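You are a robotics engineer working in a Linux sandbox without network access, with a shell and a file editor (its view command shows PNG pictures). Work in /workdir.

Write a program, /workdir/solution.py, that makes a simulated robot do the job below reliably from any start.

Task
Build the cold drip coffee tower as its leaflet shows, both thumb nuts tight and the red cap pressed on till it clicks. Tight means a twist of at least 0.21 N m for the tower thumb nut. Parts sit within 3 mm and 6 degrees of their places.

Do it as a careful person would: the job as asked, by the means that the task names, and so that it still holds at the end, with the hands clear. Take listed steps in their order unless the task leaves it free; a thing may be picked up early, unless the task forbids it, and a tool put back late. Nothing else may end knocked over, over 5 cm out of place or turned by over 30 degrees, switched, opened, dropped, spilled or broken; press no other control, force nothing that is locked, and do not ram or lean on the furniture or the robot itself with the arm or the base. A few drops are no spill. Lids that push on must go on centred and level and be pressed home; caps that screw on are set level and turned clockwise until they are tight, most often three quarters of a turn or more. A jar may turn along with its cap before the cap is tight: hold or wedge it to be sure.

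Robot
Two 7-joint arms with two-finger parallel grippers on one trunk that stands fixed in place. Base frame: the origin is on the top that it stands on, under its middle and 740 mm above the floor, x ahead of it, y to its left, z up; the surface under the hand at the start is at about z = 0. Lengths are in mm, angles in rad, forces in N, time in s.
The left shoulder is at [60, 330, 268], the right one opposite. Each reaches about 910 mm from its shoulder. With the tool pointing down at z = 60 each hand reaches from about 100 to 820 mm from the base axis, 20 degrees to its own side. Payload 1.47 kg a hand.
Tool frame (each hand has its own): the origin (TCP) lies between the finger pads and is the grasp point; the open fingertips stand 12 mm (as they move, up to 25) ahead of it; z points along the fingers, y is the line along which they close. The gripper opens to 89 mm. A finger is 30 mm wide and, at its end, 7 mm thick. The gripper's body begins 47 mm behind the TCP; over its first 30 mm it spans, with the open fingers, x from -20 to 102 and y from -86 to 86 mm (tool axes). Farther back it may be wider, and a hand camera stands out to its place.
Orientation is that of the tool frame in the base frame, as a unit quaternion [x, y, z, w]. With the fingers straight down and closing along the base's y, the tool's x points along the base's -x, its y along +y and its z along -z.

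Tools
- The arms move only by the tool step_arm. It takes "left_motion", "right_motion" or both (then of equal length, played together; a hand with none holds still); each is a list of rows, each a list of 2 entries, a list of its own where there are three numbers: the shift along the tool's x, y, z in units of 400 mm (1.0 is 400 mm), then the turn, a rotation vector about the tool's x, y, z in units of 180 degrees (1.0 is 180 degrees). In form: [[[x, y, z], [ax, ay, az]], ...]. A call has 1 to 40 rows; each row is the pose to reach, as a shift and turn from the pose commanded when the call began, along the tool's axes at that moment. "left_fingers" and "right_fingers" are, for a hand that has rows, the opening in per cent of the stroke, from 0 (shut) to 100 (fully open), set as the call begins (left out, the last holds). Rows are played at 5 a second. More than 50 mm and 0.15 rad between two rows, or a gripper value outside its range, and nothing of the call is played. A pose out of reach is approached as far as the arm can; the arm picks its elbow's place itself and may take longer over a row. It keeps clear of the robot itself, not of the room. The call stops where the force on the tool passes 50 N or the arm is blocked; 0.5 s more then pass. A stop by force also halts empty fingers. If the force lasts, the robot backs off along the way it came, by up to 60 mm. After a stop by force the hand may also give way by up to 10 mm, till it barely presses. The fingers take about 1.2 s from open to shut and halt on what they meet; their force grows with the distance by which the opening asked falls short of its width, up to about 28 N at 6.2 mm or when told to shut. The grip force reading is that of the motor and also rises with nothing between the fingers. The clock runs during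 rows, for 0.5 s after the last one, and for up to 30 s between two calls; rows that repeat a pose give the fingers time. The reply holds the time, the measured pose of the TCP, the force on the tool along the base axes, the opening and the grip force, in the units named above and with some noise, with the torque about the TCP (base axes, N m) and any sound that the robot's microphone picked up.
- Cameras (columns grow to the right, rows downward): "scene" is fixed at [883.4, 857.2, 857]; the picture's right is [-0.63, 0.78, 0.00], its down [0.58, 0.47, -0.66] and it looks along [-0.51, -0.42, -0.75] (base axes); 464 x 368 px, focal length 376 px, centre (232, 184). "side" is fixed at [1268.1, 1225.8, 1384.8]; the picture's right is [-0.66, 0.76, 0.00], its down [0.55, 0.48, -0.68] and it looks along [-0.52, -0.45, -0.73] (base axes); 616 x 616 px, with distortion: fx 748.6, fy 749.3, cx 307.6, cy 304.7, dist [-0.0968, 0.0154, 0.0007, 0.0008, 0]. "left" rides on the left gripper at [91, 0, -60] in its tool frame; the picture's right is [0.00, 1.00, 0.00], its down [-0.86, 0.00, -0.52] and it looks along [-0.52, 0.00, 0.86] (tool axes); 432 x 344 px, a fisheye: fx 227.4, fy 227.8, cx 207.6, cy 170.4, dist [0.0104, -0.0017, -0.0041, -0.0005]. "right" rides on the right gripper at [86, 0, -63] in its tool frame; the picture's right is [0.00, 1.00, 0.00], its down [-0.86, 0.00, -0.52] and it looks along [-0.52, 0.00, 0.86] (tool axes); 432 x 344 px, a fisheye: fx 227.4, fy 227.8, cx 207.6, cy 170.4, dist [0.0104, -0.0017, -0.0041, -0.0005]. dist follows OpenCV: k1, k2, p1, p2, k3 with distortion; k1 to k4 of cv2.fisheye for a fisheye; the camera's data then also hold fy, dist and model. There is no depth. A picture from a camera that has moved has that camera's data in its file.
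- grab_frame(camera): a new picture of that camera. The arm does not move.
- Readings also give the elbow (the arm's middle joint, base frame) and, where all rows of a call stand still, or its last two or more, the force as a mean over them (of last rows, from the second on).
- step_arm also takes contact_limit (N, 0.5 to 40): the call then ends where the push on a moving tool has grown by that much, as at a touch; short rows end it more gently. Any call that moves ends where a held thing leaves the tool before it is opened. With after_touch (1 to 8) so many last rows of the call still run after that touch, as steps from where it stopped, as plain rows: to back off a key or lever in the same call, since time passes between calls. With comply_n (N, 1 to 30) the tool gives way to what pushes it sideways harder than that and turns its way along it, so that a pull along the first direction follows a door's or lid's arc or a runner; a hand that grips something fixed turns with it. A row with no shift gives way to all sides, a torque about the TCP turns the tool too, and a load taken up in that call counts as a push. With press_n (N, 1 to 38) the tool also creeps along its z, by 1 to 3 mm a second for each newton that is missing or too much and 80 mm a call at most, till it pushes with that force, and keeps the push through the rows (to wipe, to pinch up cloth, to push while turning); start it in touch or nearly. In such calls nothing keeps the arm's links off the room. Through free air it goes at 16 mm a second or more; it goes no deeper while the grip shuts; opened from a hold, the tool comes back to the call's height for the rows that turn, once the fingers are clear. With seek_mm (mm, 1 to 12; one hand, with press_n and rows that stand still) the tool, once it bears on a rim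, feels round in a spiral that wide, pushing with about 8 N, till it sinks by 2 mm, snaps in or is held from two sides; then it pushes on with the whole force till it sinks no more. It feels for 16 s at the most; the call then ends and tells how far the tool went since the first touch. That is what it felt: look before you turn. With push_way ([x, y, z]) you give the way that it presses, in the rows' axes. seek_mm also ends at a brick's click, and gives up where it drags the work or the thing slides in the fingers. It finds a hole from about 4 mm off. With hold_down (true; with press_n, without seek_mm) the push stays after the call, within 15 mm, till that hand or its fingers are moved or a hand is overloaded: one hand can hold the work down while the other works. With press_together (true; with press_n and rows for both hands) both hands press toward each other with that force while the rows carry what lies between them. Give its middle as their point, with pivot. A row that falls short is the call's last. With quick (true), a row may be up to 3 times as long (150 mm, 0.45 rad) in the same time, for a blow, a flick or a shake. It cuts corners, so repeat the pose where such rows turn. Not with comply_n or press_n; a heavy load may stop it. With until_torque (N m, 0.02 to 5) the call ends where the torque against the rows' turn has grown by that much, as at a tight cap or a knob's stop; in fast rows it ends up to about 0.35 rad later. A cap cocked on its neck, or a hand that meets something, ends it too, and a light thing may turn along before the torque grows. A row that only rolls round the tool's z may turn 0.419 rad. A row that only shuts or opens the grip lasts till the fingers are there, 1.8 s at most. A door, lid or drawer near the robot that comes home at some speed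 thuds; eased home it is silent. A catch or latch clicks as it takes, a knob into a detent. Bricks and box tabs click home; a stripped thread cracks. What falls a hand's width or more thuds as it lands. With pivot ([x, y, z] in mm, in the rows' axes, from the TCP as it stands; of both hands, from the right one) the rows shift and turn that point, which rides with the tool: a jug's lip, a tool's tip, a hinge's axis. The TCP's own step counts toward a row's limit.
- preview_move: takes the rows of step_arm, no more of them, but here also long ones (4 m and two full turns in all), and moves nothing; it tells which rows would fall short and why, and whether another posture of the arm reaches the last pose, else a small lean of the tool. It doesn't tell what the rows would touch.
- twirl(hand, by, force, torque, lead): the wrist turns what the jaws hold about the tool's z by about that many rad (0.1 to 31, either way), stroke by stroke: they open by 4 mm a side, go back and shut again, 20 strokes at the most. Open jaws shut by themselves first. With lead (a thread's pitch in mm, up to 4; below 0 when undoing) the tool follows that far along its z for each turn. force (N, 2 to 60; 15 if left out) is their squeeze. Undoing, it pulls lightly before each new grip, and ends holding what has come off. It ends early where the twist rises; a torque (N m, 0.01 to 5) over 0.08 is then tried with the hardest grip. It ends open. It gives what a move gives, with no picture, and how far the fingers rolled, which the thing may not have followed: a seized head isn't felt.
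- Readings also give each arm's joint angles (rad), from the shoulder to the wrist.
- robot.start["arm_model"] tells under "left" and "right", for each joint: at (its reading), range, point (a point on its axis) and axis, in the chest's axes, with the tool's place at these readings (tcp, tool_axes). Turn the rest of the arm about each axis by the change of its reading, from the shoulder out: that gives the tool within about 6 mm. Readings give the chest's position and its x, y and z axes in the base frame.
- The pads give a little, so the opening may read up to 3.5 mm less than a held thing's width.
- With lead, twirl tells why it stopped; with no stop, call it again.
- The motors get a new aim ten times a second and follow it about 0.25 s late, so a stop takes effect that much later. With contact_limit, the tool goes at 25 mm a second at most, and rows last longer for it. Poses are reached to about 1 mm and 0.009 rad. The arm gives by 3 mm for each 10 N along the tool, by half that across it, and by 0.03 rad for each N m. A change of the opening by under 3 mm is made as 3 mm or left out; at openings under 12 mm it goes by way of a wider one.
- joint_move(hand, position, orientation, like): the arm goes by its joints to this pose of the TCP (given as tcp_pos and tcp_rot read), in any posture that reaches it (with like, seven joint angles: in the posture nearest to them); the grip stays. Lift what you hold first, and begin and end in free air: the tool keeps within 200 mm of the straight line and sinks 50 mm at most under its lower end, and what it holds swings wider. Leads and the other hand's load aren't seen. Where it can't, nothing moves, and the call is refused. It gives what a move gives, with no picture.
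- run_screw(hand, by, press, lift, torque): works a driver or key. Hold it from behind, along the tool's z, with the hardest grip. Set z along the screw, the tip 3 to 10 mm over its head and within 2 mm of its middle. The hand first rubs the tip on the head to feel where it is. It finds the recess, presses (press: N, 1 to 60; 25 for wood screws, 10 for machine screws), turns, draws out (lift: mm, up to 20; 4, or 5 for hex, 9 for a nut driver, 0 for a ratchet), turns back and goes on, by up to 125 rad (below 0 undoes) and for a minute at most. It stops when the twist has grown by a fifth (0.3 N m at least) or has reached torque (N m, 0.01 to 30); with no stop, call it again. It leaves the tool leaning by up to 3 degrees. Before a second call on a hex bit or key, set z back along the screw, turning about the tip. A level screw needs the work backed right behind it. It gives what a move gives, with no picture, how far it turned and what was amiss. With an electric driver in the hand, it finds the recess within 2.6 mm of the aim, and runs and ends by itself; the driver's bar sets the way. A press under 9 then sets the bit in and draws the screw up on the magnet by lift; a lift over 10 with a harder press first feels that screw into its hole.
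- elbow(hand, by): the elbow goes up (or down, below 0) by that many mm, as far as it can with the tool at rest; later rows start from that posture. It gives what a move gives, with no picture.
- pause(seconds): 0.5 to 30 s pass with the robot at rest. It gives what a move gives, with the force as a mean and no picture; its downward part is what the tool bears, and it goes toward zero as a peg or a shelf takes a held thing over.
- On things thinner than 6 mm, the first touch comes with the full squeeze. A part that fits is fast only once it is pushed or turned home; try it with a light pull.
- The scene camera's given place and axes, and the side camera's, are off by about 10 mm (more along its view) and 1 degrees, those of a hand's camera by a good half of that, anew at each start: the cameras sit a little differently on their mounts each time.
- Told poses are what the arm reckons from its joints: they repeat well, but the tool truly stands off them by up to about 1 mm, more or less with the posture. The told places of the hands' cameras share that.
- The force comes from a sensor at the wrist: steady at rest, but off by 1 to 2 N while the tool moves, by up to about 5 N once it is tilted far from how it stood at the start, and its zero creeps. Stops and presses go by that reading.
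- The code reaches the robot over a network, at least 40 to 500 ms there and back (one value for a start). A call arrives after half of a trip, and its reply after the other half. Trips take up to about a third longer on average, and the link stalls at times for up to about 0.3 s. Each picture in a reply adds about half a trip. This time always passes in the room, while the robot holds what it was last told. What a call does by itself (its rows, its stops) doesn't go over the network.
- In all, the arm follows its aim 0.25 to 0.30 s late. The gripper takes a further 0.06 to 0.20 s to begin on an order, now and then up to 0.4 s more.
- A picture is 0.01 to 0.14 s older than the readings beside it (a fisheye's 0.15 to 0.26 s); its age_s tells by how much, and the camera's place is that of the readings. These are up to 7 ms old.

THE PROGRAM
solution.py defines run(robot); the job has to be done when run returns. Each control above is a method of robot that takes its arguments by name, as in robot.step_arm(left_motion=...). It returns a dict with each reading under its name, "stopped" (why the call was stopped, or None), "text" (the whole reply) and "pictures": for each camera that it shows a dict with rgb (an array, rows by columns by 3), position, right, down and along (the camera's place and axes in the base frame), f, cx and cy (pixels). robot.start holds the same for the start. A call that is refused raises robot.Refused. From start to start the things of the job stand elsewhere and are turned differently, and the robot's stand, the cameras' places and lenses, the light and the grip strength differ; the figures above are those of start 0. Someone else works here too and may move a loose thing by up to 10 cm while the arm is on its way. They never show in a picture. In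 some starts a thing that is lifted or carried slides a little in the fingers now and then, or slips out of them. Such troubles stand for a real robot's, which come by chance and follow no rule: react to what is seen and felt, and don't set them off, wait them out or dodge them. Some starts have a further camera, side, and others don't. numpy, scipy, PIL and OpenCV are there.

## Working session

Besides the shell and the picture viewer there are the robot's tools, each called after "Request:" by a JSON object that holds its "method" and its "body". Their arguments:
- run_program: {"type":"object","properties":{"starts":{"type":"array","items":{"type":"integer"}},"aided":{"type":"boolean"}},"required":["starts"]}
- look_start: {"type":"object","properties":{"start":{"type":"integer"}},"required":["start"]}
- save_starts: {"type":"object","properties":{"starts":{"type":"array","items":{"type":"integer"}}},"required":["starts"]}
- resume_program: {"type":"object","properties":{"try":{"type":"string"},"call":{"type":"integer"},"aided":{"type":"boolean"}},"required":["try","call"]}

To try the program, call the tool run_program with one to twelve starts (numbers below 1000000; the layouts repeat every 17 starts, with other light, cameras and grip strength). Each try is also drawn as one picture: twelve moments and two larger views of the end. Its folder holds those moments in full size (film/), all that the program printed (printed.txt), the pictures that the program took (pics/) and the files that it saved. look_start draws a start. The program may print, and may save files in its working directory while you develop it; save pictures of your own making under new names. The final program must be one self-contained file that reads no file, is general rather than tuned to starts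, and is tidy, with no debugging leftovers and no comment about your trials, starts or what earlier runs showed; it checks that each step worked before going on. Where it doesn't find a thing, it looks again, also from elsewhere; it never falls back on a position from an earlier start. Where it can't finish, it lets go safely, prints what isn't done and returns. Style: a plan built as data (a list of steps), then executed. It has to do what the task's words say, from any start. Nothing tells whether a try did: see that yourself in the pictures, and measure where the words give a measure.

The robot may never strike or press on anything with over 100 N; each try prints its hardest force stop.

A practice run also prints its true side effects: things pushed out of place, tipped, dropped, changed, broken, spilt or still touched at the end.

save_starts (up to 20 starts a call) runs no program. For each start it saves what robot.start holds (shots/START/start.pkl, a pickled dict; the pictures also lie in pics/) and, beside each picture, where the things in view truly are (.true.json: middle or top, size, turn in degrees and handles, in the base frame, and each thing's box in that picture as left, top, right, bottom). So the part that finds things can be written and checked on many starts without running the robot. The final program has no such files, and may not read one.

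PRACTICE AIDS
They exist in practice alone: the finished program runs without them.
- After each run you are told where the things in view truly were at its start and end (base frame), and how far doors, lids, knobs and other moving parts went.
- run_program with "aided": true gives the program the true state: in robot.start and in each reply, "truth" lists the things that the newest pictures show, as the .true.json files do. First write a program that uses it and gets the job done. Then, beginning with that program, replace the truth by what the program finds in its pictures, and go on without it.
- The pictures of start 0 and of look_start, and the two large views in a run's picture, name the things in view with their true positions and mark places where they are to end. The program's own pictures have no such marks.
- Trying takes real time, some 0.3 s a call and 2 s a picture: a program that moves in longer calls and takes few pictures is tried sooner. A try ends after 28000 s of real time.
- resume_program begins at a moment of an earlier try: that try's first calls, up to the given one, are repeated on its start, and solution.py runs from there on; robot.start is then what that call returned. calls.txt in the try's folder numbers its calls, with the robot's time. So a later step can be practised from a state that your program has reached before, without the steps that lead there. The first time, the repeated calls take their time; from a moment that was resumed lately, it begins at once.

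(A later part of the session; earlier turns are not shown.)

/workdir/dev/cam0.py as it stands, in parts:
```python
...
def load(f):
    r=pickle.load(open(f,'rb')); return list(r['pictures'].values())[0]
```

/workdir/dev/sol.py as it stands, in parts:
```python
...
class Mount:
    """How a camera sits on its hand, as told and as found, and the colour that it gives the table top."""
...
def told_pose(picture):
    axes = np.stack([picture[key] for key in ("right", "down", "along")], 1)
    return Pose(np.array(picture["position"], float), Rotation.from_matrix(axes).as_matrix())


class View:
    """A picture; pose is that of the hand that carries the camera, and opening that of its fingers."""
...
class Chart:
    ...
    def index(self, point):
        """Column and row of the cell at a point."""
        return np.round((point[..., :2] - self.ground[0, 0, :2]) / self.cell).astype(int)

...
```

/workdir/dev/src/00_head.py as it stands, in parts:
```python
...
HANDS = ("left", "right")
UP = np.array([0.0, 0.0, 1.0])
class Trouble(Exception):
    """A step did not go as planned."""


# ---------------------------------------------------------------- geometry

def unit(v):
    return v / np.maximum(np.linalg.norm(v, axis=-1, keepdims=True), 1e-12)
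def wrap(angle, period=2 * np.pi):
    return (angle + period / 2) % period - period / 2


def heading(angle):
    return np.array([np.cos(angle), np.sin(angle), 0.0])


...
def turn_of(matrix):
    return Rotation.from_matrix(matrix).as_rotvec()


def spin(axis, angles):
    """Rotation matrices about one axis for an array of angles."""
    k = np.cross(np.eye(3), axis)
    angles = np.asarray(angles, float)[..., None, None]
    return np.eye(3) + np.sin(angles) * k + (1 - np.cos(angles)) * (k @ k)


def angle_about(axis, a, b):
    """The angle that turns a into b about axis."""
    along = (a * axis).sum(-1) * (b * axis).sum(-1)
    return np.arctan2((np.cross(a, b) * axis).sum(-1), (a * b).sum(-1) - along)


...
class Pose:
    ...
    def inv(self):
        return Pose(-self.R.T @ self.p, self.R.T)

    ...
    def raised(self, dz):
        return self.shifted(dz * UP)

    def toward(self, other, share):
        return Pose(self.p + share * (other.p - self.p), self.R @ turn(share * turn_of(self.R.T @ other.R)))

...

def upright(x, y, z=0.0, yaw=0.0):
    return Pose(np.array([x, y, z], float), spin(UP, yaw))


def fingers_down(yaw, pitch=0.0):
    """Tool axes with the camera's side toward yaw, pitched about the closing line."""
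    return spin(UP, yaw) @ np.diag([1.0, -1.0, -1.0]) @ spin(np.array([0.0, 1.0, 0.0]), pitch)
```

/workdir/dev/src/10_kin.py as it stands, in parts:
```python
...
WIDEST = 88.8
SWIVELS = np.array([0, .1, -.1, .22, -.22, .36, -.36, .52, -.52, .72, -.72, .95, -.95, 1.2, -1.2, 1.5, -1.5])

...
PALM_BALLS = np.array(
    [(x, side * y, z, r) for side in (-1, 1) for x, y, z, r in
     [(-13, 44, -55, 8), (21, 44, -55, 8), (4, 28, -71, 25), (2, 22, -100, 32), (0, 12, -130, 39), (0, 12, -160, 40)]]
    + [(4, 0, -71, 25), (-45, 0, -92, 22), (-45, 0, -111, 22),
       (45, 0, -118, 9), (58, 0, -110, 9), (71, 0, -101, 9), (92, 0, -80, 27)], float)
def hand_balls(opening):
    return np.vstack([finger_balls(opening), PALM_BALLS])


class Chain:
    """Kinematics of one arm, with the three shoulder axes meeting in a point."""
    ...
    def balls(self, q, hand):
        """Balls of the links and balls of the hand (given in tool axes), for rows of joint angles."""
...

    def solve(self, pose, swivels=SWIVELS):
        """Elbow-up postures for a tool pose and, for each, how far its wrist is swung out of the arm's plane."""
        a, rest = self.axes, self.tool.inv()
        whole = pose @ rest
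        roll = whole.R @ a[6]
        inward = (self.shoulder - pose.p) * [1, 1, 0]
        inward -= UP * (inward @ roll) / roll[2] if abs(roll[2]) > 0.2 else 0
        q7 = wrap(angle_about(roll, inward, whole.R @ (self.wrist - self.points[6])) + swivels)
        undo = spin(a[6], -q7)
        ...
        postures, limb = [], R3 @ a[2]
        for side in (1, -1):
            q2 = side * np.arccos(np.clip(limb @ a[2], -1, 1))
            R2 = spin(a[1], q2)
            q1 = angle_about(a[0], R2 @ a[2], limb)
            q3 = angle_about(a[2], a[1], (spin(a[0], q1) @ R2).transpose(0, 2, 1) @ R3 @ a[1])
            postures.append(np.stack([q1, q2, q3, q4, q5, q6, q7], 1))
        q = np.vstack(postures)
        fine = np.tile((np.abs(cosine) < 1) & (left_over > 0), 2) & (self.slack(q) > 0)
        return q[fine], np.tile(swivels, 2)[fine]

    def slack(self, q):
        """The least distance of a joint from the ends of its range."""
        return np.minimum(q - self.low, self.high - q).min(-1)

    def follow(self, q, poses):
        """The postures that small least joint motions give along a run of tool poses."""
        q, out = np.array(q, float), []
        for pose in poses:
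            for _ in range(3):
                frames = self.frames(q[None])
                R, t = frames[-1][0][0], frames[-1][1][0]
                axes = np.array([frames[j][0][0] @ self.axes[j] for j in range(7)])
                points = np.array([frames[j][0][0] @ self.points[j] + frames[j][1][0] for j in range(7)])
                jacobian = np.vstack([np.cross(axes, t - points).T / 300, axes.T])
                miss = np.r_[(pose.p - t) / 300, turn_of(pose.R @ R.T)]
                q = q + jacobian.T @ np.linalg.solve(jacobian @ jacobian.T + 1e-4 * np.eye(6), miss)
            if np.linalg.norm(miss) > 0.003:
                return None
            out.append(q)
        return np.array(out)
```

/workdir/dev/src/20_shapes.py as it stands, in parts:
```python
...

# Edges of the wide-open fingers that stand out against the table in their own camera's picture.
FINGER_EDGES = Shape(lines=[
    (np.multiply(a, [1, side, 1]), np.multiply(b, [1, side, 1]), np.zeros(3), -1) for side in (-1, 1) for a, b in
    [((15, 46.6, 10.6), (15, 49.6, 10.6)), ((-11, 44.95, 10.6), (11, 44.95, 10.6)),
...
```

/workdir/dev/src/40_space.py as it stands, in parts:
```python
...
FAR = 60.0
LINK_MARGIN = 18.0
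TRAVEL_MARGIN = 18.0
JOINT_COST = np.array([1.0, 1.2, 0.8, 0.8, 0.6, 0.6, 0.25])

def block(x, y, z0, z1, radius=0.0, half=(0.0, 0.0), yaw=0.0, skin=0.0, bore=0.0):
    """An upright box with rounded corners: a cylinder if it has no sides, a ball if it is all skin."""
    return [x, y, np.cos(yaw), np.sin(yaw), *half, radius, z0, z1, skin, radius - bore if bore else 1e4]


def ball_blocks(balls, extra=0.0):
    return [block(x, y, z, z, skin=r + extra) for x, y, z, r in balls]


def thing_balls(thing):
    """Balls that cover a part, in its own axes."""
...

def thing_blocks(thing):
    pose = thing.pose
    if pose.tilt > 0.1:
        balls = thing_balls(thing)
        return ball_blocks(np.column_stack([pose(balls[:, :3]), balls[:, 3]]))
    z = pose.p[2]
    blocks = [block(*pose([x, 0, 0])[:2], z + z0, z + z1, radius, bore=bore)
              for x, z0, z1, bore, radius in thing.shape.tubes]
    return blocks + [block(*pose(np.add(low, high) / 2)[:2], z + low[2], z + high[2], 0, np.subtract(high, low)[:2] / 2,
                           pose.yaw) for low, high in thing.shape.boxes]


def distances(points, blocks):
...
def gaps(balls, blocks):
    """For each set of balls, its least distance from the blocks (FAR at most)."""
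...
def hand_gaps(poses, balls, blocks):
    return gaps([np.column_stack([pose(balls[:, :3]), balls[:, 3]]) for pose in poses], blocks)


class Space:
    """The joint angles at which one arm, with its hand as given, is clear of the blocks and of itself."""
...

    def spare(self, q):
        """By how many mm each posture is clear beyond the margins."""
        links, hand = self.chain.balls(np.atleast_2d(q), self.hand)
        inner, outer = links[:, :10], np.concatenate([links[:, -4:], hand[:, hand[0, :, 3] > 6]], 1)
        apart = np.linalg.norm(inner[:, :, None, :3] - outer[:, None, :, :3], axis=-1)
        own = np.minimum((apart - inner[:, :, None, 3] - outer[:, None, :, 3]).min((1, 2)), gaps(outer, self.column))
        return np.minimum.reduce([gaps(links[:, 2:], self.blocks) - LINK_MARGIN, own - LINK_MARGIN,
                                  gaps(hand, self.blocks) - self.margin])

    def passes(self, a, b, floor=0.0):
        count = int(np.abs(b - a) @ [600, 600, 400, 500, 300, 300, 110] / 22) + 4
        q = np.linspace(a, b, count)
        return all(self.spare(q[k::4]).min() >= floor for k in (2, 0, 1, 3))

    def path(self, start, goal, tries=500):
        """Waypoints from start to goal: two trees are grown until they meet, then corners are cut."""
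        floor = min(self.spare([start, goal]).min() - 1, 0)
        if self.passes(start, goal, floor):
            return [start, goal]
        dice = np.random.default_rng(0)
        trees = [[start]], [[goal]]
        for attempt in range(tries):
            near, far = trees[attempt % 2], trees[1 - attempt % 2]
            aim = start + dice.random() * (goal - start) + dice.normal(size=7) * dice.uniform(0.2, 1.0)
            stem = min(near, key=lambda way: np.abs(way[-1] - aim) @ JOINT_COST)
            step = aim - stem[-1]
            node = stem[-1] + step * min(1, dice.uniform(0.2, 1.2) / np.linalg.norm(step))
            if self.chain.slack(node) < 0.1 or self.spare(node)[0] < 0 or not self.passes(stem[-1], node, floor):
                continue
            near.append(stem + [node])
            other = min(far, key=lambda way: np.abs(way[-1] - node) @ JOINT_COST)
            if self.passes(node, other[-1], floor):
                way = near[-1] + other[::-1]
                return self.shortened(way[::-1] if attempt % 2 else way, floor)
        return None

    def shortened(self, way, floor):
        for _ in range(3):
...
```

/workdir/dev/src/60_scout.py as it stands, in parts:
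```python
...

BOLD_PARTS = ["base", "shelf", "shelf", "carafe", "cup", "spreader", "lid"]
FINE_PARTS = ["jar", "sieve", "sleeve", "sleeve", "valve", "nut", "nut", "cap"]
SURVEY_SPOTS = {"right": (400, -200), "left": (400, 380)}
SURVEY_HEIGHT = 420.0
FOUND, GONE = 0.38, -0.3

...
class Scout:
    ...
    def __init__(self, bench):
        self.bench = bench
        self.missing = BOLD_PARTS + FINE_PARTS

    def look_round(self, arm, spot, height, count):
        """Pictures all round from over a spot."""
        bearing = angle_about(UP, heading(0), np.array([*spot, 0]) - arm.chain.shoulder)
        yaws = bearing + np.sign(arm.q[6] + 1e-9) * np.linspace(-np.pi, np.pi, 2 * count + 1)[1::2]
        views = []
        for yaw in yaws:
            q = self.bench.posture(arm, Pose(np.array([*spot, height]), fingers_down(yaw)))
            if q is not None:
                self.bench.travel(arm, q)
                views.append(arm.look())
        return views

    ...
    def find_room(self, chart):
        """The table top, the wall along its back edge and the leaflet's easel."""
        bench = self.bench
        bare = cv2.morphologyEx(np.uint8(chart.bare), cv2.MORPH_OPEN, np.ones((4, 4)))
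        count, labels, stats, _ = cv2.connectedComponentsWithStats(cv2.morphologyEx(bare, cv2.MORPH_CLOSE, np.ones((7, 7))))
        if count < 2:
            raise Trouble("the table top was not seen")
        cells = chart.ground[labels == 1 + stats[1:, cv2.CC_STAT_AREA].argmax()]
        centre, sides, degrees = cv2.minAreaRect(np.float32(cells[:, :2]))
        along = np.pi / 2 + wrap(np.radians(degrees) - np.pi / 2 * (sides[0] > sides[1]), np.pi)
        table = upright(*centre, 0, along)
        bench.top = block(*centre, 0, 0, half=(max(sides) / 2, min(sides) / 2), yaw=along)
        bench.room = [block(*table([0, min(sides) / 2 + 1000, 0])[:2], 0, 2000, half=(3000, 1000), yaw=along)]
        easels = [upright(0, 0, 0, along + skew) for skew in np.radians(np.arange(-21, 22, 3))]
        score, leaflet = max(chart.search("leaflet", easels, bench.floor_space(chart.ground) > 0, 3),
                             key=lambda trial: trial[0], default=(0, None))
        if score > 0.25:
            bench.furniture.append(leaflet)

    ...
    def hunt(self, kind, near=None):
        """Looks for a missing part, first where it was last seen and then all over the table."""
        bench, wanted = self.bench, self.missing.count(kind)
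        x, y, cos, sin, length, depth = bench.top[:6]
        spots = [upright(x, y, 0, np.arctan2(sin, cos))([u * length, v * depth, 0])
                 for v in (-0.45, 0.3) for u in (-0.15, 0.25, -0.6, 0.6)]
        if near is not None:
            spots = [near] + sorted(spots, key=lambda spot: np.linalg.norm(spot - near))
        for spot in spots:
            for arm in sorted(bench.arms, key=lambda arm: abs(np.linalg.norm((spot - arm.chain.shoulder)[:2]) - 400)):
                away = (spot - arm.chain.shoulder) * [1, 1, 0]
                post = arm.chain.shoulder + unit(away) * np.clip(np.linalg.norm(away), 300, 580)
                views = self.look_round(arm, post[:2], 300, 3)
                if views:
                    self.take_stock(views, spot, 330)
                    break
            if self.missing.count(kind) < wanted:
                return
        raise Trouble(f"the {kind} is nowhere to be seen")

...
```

```bash
cd /workdir/dev && python - <<'E'
p='src/40_space.py'; s=open(p).read()
s=s.replace("LINK_MARGIN = 18.0\n","LINK_MARGIN = 18.0\nOWN_MARGIN = 30.0\n")
old=s[s.index('    def spare(self, q):'):s.index('    def passes(')]
new='''    def spare(self, q):
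        """By how many mm each posture is clear beyond the margins."""
        links, hand = self.chain.balls(np.atleast_2d(q), self.hand)
        inner, outer = links[:, :10], np.concatenate([links[:, -4:], hand[:, hand[0, :, 3] > 6]], 1)
        apart = np.linalg.norm(inner[:, :, None, :3] - outer[:, None, :, :3], axis=-1)
        own = np.minimum((apart - inner[:, :, None, 3] - outer[:, None, :, 3]).min((1, 2)), gaps(outer, self.column))
        return np.minimum.reduce([gaps(links[:, 2:], self.blocks) - LINK_MARGIN, own - OWN_MARGIN,
                                  gaps(hand, self.blocks) - self.margin])

    def track(self, q, poses):
        """The postures along a run of tool poses, as far as the arm can follow it and stays clear."""
        postures = self.chain.follow(q, poses)
        if not len(postures):
            return postures
        fine = (self.spare(postures) > -5) & (self.chain.slack(postures) > 0.08)
        return postures[np.cumprod(fine) > 0]

    def swivel(self, a, b, pose):
        """Small steps from one posture to another with the tool at rest, or None."""
        count = int(np.abs(b - a) @ JOINT_COST / 0.35) + 1
        way = [a]
        for left in range(count, 0, -1):
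            way += list(self.track(way[-1] + (b - way[-1]) / left, [pose]))
        steps = np.abs(np.diff(way, axis=0)) @ JOINT_COST
        return way if len(way) > count and steps.max() < 0.6 else None

'''
s=s.replace(old,new)
open(p,'w').write(s)

p='src/10_kin.py'; s=open(p).read()
s=s.replace('''        """The postures that small least joint motions give along a run of tool poses."""''','''        """The postures that least joint motions give along a run of tool poses, as far as these are in reach."""''')
s=s.replace('''                return None
            out.append(q)
        return np.array(out)''','''                break
            out.append(q)
        return np.array(out).reshape(-1, 7)''')
s=s.replace("SWIVELS = np.array([0, .1, -.1, .22, -.22, .36, -.36, .52, -.52, .72, -.72, .95, -.95, 1.2, -1.2, 1.5, -1.5])",
 "SWIVELS = np.array([0] + [side * size for size in (.12, .26, .42, .6, .8, 1, 1.2, 1.4, 1.6, 1.85) for side in (1, -1)])")
s=s.replace("fine = np.tile((np.abs(cosine) < 1) & (left_over > 0), 2) & (self.slack(q) > 0)","fine = np.tile((np.abs(cosine) < 1) & (left_over > 0), 2) & (self.slack(q) > 0) & (q[:, 5] > 0.15)")
open(p,'w').write(s)

p='src/00_head.py'; s=open(p).read()
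s=s.replace('''def upright(x, y''','''def stepped(poses, step):
    """Poses that follow the first one along straight lines through the others, no more than a step apart."""
    lengths = [max(np.linalg.norm(b.p - a.p) / step, np.linalg.norm(turn_of(a.R.T @ b.R)) / 0.13) + 1e-6
               for a, b in zip(poses, poses[1:])]
    marks = np.r_[0, np.cumsum(lengths)]
    places = np.interp(np.linspace(0, marks[-1], int(marks[-1]) + 2)[1:], marks, np.arange(len(poses)))
    legs = np.minimum(places.astype(int), len(poses) - 2)
    return [poses[k].toward(poses[k + 1], place - k) for k, place in zip(legs, places)]


def upright(x, y''')
open(p,'w').write(s)
E
cat > src/50_arm.py <<'E'
# ---------------------------------------------------------------- the arms

class Link:
    """The robot's controls and its latest readings."""

    def __init__(self, robot):
        self.robot, self.reading = robot, robot.start

    def call(self, control, **arguments):
        try:
            reply = getattr(self.robot, control)(**arguments)
        except self.robot.Refused as refusal:
            raise Trouble(f"{control} was refused: {refusal}") from refusal
        if "left_tcp_pos" in reply:
            self.reading = reply
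        return reply


class Arm:
    """One arm. aim: the tool's commanded pose. load: the part that it holds. hold: that part's pose in tool axes."""

    def __init__(self, link, side):
        start = link.robot.start
        self.link, self.side = link, side
        self.mount = Mount(*[self.tool.inv() @ told_pose(start["pictures"][side])] * 2)
        self.chain = Chain(start["arm_model"][side], Pose(np.array(start["chest position"], float)))
        self.aim, self.rest = self.tool, self.q
        self.load, self.hold = None, None
        self.views, self.still = [], True
        self.shunned = []

    def read(self, name):
        return np.array(self.link.reading[f"{self.side}_{name}"], float)

    @property
    def q(self):
        return self.read("joint angles")

    @property
    def tool(self):
        return Pose(self.read("tcp_pos"), Rotation.from_quat(self.read("tcp_rot")).as_matrix())

    @property
    def opening(self):
        return float(self.read("opening"))

    def reach(self, point):
        return np.linalg.norm((point - self.chain.shoulder)[..., :2], axis=-1)

    def bearing(self, point):
        return angle_about(UP, heading(0), point - self.chain.shoulder)

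    def hand(self):
        """Balls of the hand and of what it holds, in tool axes."""
        return laden_balls(self.opening, self.load, self.hold) if self.load else hand_balls(self.opening)

    def order(self, control, aim, **arguments):
        """Gives a control that takes the tool to a new aim; tells why it stopped short, or None."""
        stopped = self.link.call(control, **arguments)["stopped"]
        self.aim = self.tool if stopped or np.linalg.norm(self.tool.p - aim.p) > 3 else aim
        self.still = False
        if self.load:
            self.load.pose = self.tool @ self.hold
            if stopped and "left the tool" in stopped:
                raise Slip(f"the {self.load.kind} slipped out of the fingers")
        return stopped

    def play(self, poses, opening=None, **options):
        """Moves the tool through poses, five a second."""
        ways = [self.aim.inv() @ pose for pose in poses]
        options[f"{self.side}_motion"] = [[list(way.p / 400), list(turn_of(way.R) / np.pi)] for way in ways]
        if opening is not None:
            options[f"{self.side}_fingers"] = float(np.clip(100 * opening / WIDEST, 0, 100))
        return self.order("step_arm", poses[-1], **options)

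    def glide(self, goal, step=30.0, rest=0, **options):
        """Moves the tool along a straight line and rests for some rows; tells why it stopped short, or None."""
        start, shift = self.aim, goal.p - self.aim.p
        step = max(step, np.linalg.norm(shift) / (38 - rest))
        stopped = self.play(stepped([start, goal], step) + [goal] * rest, **options)
        if stopped and "row's line" in stopped:
            self.aim = start.toward(goal, (self.tool.p - start.p) @ shift / max(shift @ shift, 1e-6))
        self.still = rest > 0 and not stopped
        return stopped

    def expect(self, goal, stopped):
        if stopped or np.linalg.norm(self.tool.p - goal.p) > 6:
            self.shunned.append(self.q)
            raise Trouble(f"the {self.side} hand did not get where it was sent ({stopped or 'out of reach'})")

    def move(self, goal, **options):
        """A glide that is to meet nothing."""
        self.expect(goal, self.glide(goal, **options))

    def tour(self, poses):
        """Goes through poses, which are to meet nothing."""
        for first in range(0, len(poses), 22):
            rows = poses[first:first + 22]
            self.expect(rows[-1], self.play(rows))

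    def fingers(self, opening):
        self.glide(self.aim, opening=opening, rest=2 + int(abs(opening - self.opening) / 14))

    def swing(self, way):
        """Follows waypoints of joint angles, in legs short enough to keep to the straight line between them."""
        for a, b in zip(way, way[1:]):
            legs = int(np.abs(b - a) @ JOINT_COST / 1.2) + 1
            for q in np.linspace(a, b, legs + 1)[1:]:
                pose = self.chain.pose(q)
                stopped = self.order("joint_move", pose, hand=self.side, position=list(pose.p), like=list(q),
                                     orientation=list(Rotation.from_matrix(pose.R).as_quat()))
                self.expect(pose, stopped or ("its elbow strayed" if self.chain.apart(self.q, q) > 30 else None))

    def look(self):
        """A picture, once the hand has been still for long enough."""
        if not self.still:
            self.link.call("pause", seconds=0.5)
            self.still = True
        picture = self.link.call("grab_frame", camera=self.side)["pictures"][self.side]
        return View(picture, self.mount, self.tool, self.opening)


E
cat > src/55_bench.py <<'E'
# ---------------------------------------------------------------- the bench: where things are and how a hand gets there

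LOOSE_TOP = 92.0
WALL_TRIM = 35.0
CARRY_STEP = 16.0
TRUNK = [block(0, 0, 0, 60, 55), block(-35, 0, 60, 135, 10, (70, 45))] + [
    block(22 - 0.245 * z, 0, z, z, skin=32) for z in range(140, 1000, 30)]
UNSEEN_ROOM = [block(1280, 0, 0, 280, half=(1000, 3000)), block(-1190, 0, 0, 2000, half=(1000, 3000))]


def level(height):
    return [block(0, 0, -100, height, half=(3000, 3000))]


def headroom(poses, hand, blocks):
    """How far a hand has to rise from each pose to be free to travel over blocks that stand on the table."""
    rises = np.full(len(poses), 315.0)
    for less in (160, 80, 40, 20, 10, 5):
        free = hand_gaps([pose.raised(dz - less) for pose, dz in zip(poses, rises)], hand, blocks) > TRAVEL_MARGIN + 2
        rises -= less * free
    return rises


class Bench:
    """What stands on the table, and the two arms, of which one works while the other rests."""

    def __init__(self, robot):
        self.link = Link(robot)
        self.arms = [Arm(self.link, side) for side in HANDS]
        self.top, self.room = None, UNSEEN_ROOM
        self.loose, self.tower, self.furniture = [], [], []
        self.missing = BOLD_PARTS + FINE_PARTS

    @property
    def things(self):
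        return self.tower + self.loose + self.furniture

    @property
    def base(self):
        return self.tower[0]

    def other(self, arm):
        return self.arms[arm is self.arms[0]]

    def handiest(self, point):
        """The arms, the one for which a point is neither near nor far first."""
        return sorted(self.arms, key=lambda arm: abs(arm.reach(point) - 420))

    def floor_space(self, points):
        """How far points of the table top are from its edges and from the robot's feet."""
        feet = [TRUNK[0]] + [block(*arm.chain.shoulder[:2], 0, 25, 66) for arm in self.arms]
        tall = np.array([self.top, *feet]) + 1e4 * (np.eye(11)[8] - np.eye(11)[7])
        room = distances(points, tall)
        return np.minimum(-room[..., 0], room[..., 1:].min(-1))

    def clutter(self, without=()):
        return [each for thing in self.things if thing not in without for each in thing_blocks(thing)]

    def blocks(self, arm, without=()):
        """All that an arm is to keep clear of, but for the table."""
        other = self.other(arm)
        x, y, z = other.chain.shoulder
        links, hand = other.chain.balls(other.rest[None], hand_balls(WIDEST))
        blocks = TRUNK + self.room + [block(x, y, 0, z, 64)] + self.clutter([arm.load, *without])
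        return blocks + ball_blocks(links[0], 15) + ball_blocks(hand[0][hand[0, :, 3] > 6], 25)

    def air(self, arm, hand):
        """The space in which an arm travels fast: over the height of the loose parts, wherever these may be."""
        return Space(arm.chain, hand, self.blocks(arm) + level(LOOSE_TOP))

    def rise(self, arm):
        dz, = headroom([arm.aim], arm.hand(), self.clutter([arm.load]) + level(LOOSE_TOP))
        if dz:
            arm.glide(arm.aim.raised(dz), step=CARRY_STEP if arm.load else 30)

    def make_way(self, arm):
        """Takes the other arm to its place of rest."""
        other = self.other(arm)
        if other.chain.apart(other.q, other.rest) > 20:
            self.swing(other, other.rest)

    def travel(self, arm, q):
        self.make_way(arm)
        self.swing(arm, q)

    def swing(self, arm, q):
        self.rise(arm)
        way = self.air(arm, arm.hand()).path(arm.q, q)
        try:
            if way is None:
                raise Trouble(f"there is no free path for the {arm.side} arm")
            arm.swing(way)
        except Trouble:
            arm.shunned.append(q)
            raise

    def posture(self, arm, pose):
        """The easiest free posture for a pose in free air, or None."""
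        postures, swivels = arm.chain.solve(pose)
        if not len(postures):
            return None
        free = self.air(arm, arm.hand()).spare(postures) > 3
        costs = np.abs(swivels) + 0.3 * np.abs(postures - arm.q) @ JOINT_COST + 0.1 / arm.chain.slack(postures)
        return postures[free][costs[free].argmin()] if free.any() else None

    def park(self, arm):
        """Picks the arm's place of rest, as far out to its own side as there is room, and takes it there."""
        outward = np.sign(arm.chain.shoulder[1])
        for bearing in outward * np.arange(1.0, -0.1, -0.2):
            spot = arm.chain.shoulder + 380 * heading(bearing) + 200 * UP
            q = self.posture(arm, Pose(spot, fingers_down(bearing)))
            if q is not None:
                self.swing(arm, q)
                break
        arm.rest = arm.q

    def approaches(self, arm, goals, bare, laden, without=(), roll=0.0):
        """Ways to come straight down to one of the goals (tool poses), the best first: (postures, the goal's number).

        bare: the hand's balls near the goal. laden: those with the part that it carries. roll: the turn that the
        wrist must have room for either way.
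        """
        blocks, air = self.blocks(arm, without), self.air(arm, laden)
        numbers = [k for k, gap in enumerate(hand_gaps(goals, bare, level(0)))
                   if gap > 1 and len(arm.chain.solve(goals[k].raised(30))[0])]
        if not numbers:
            return
        rises = headroom([goals[k] for k in numbers], laden, self.clutter([arm.load, *without]) + level(LOOSE_TOP))
        options = []
        for number, dz in zip(numbers, rises):
            gap = hand_gaps([goals[number].raised(z) for z in np.arange(0, dz + 12, 12)], bare, blocks).min()
            postures, swivels = arm.chain.solve(goals[number].raised(dz))
            if gap > 2 and len(postures):
                spare = air.spare(postures)
                costs = (8 / gap + 0.5 * np.abs(swivels) + 0.1 * np.abs(postures - arm.q) @ JOINT_COST
                         + 0.1 / (arm.chain.slack(postures) + 0.05) + 4 / (np.maximum(spare, 0) + 4))
                options += [(cost, q, number, dz) for cost, q, room in zip(costs, postures, spare) if room >= 0]
        near = Space(arm.chain, bare, blocks, -FAR)
        for _, q, number, dz in sorted(options, key=lambda option: option[0])[:80]:
            poses = [goals[number].raised(z) for z in np.linspace(dz, -4, int(dz / 30) + 2)]
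            down = near.track(q, poses)
            if len(down) < len(poses) or any(arm.chain.apart(down, bad).min() < 50 for bad in arm.shunned):
                continue
            rolled = down[-1] + np.outer(np.linspace(-roll, roll, 5), np.eye(7)[6])
            if arm.chain.slack(rolled).min() > 0.08 and near.spare(rolled).min() > -5:
                yield down, number

    def lanes(self, arm, first, last, hand, part):
        """Runs of tool poses that carry a part low over the table between two postures, the lowest first."""
        start, end = arm.chain.pose(first), arm.chain.pose(last)
        sweep = wrap(arm.bearing(end.p) - arm.bearing(start.p))
        rolled = sweep + last[6] - first[6]
        twist = rolled + wrap(angle_about(UP, start.R[:, 1], end.R[:, 1]) - rolled)
        untwisted = Pose(end.p, spin(UP, -twist) @ end.R)
        unknown = level(LOOSE_TOP if self.missing else 16)
        shares = np.linspace(0, 1, 8 + int(np.linalg.norm(end.p - start.p) / 25))
        found = []
        for bulge in (0, -70, 70, 150):
            reaches = np.interp(shares, [0, 1], [arm.reach(start.p), arm.reach(end.p)]) + bulge * np.sin(np.pi * shares)
            poses = [Pose(arm.chain.shoulder * [1, 1, 0] + reach * heading(arm.bearing(start.p) + share * sweep),
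                          spin(UP, share * twist) @ start.toward(untwisted, share).R) for share, reach in zip(shares, reaches)]
            heights = headroom([pose.raised(60) for pose in poses], hand, self.clutter([part]) + unknown) + 60
            heights[[0, -1]] = np.maximum(heights[[0, -1]], [start.p[2], end.p[2]])
            heights = np.max([heights, np.r_[heights[1:], 0], np.r_[0, heights[:-1]]], 0)
            heights = np.minimum(np.maximum.accumulate(heights), np.maximum.accumulate(heights[::-1])[::-1])
            brink = np.maximum(80 - self.floor_space(np.array([pose.p for pose in poses])), 0)
            found.append((np.mean(heights + 2 * brink) + 0.1 * abs(bulge), [pose.raised(z) for pose, z in zip(poses, heights)]))
        return [stepped([start, *poses, end], CARRY_STEP) for _, poses in sorted(found, key=lambda lane: lane[0])]

    def haul(self, arm, first, last, hand, part):
        """How to carry a part between two postures: tool poses, postures that swivel the elbow, more poses; or None."""
        space = Space(arm.chain, hand, self.blocks(arm, [part]), -FAR)
        fixtures = self.blocks(arm, self.things)
        for poses in self.lanes(arm, first, last, hand, part):
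            if hand_gaps(poses, hand, fixtures).min() < 3:
                continue
            out, back = space.track(first, poses), space.track(last, poses[::-1])[::-1]
            if len(out) == len(poses) and arm.chain.apart(out[-1], last) < 15:
                return poses, [], []
            skipped = len(poses) - len(back)
            meetings = sorted(range(skipped, len(out)), key=lambda k: np.abs(out[k] - back[k - skipped]) @ JOINT_COST)
            for k in meetings[:12:4]:
                swivel = space.swivel(out[k], back[k - skipped], poses[k])
                if swivel:
                    return poses[:k + 1], swivel, poses[k + 1:]
        return None


E
python - <<'E'
p='/workdir/dev/src/10_kin.py'; s=open(p).read()
s=s.replace('''    def solve(self''','''    def apart(self, a, b):
        """How far the elbow, the forearm and the hand stand from each other at most, in two postures or rows of them."""
        a, b = (np.concatenate(self.balls(np.atleast_2d(q), PALM_BALLS[-1:]), 1)[:, 6:] for q in (a, b))
        return np.linalg.norm(a - b, axis=2).max(1).squeeze()

    def solve(self''')
open(p,'w').write(s)
p='/workdir/dev/src/00_head.py'; s=open(p).read()
s=s.replace('''    """A step did not go as planned."""
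''','''    """A step did not go as planned."""


class Slip(Trouble):
    """The held part has left the fingers."""
''')
open(p,'w').write(s)
p='/workdir/dev/src/40_space.py'; s=open(p).read()
s=s.replace('''def thing_blocks(thing):''','''def laden_balls(opening, part, hold):
    """Balls of a hand and of the part that it holds, in tool axes."""
    held = thing_balls(part)
    return np.vstack([hand_balls(opening), np.column_stack([hold(held[:, :3]), held[:, 3]])])


def thing_blocks(thing):''')
open(p,'w').write(s)
p='/workdir/dev/src/20_shapes.py'; s=open(p).read()
s=s.replace('''

# Edges of the wide-open''','''
BOLD_PARTS = ["base", "shelf", "shelf", "carafe", "cup", "spreader", "lid"]
FINE_PARTS = ["jar", "sieve", "sleeve", "sleeve", "valve", "nut", "nut", "cap"]

# Edges of the wide-open''')
open(p,'w').write(s)
p='/workdir/dev/src/60_scout.py'; s=open(p).read()
s=s.replace('''BOLD_PARTS = ["base", "shelf", "shelf", "carafe", "cup", "spreader", "lid"]
FINE_PARTS = ["jar", "sieve", "sleeve", "sleeve", "valve", "nut", "nut", "cap"]
''','').replace("        self.missing = BOLD_PARTS + FINE_PARTS\n","").replace("self.missing","self.bench.missing")
s=s.replace("yaws = bearing + np.sign(arm.q[6] + 1e-9)","yaws = bearing - np.sign(arm.q[6] + 1e-9)")
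s=s.replace("bearing = angle_about(UP, heading(0), np.array([*spot, 0]) - arm.chain.shoulder)","bearing = arm.bearing(np.array([*spot, 0]))")
s=s.replace("min(sides) / 2 + 1000, 0","min(sides) / 2 + 1000 - WALL_TRIM, 0")
s=s.replace("for arm in sorted(bench.arms, key=lambda arm: abs(np.linalg.norm((spot - arm.chain.shoulder)[:2]) - 400)):","for arm in bench.handiest(spot):")
open(p,'w').write(s)
E
```

```text
(no output)
```

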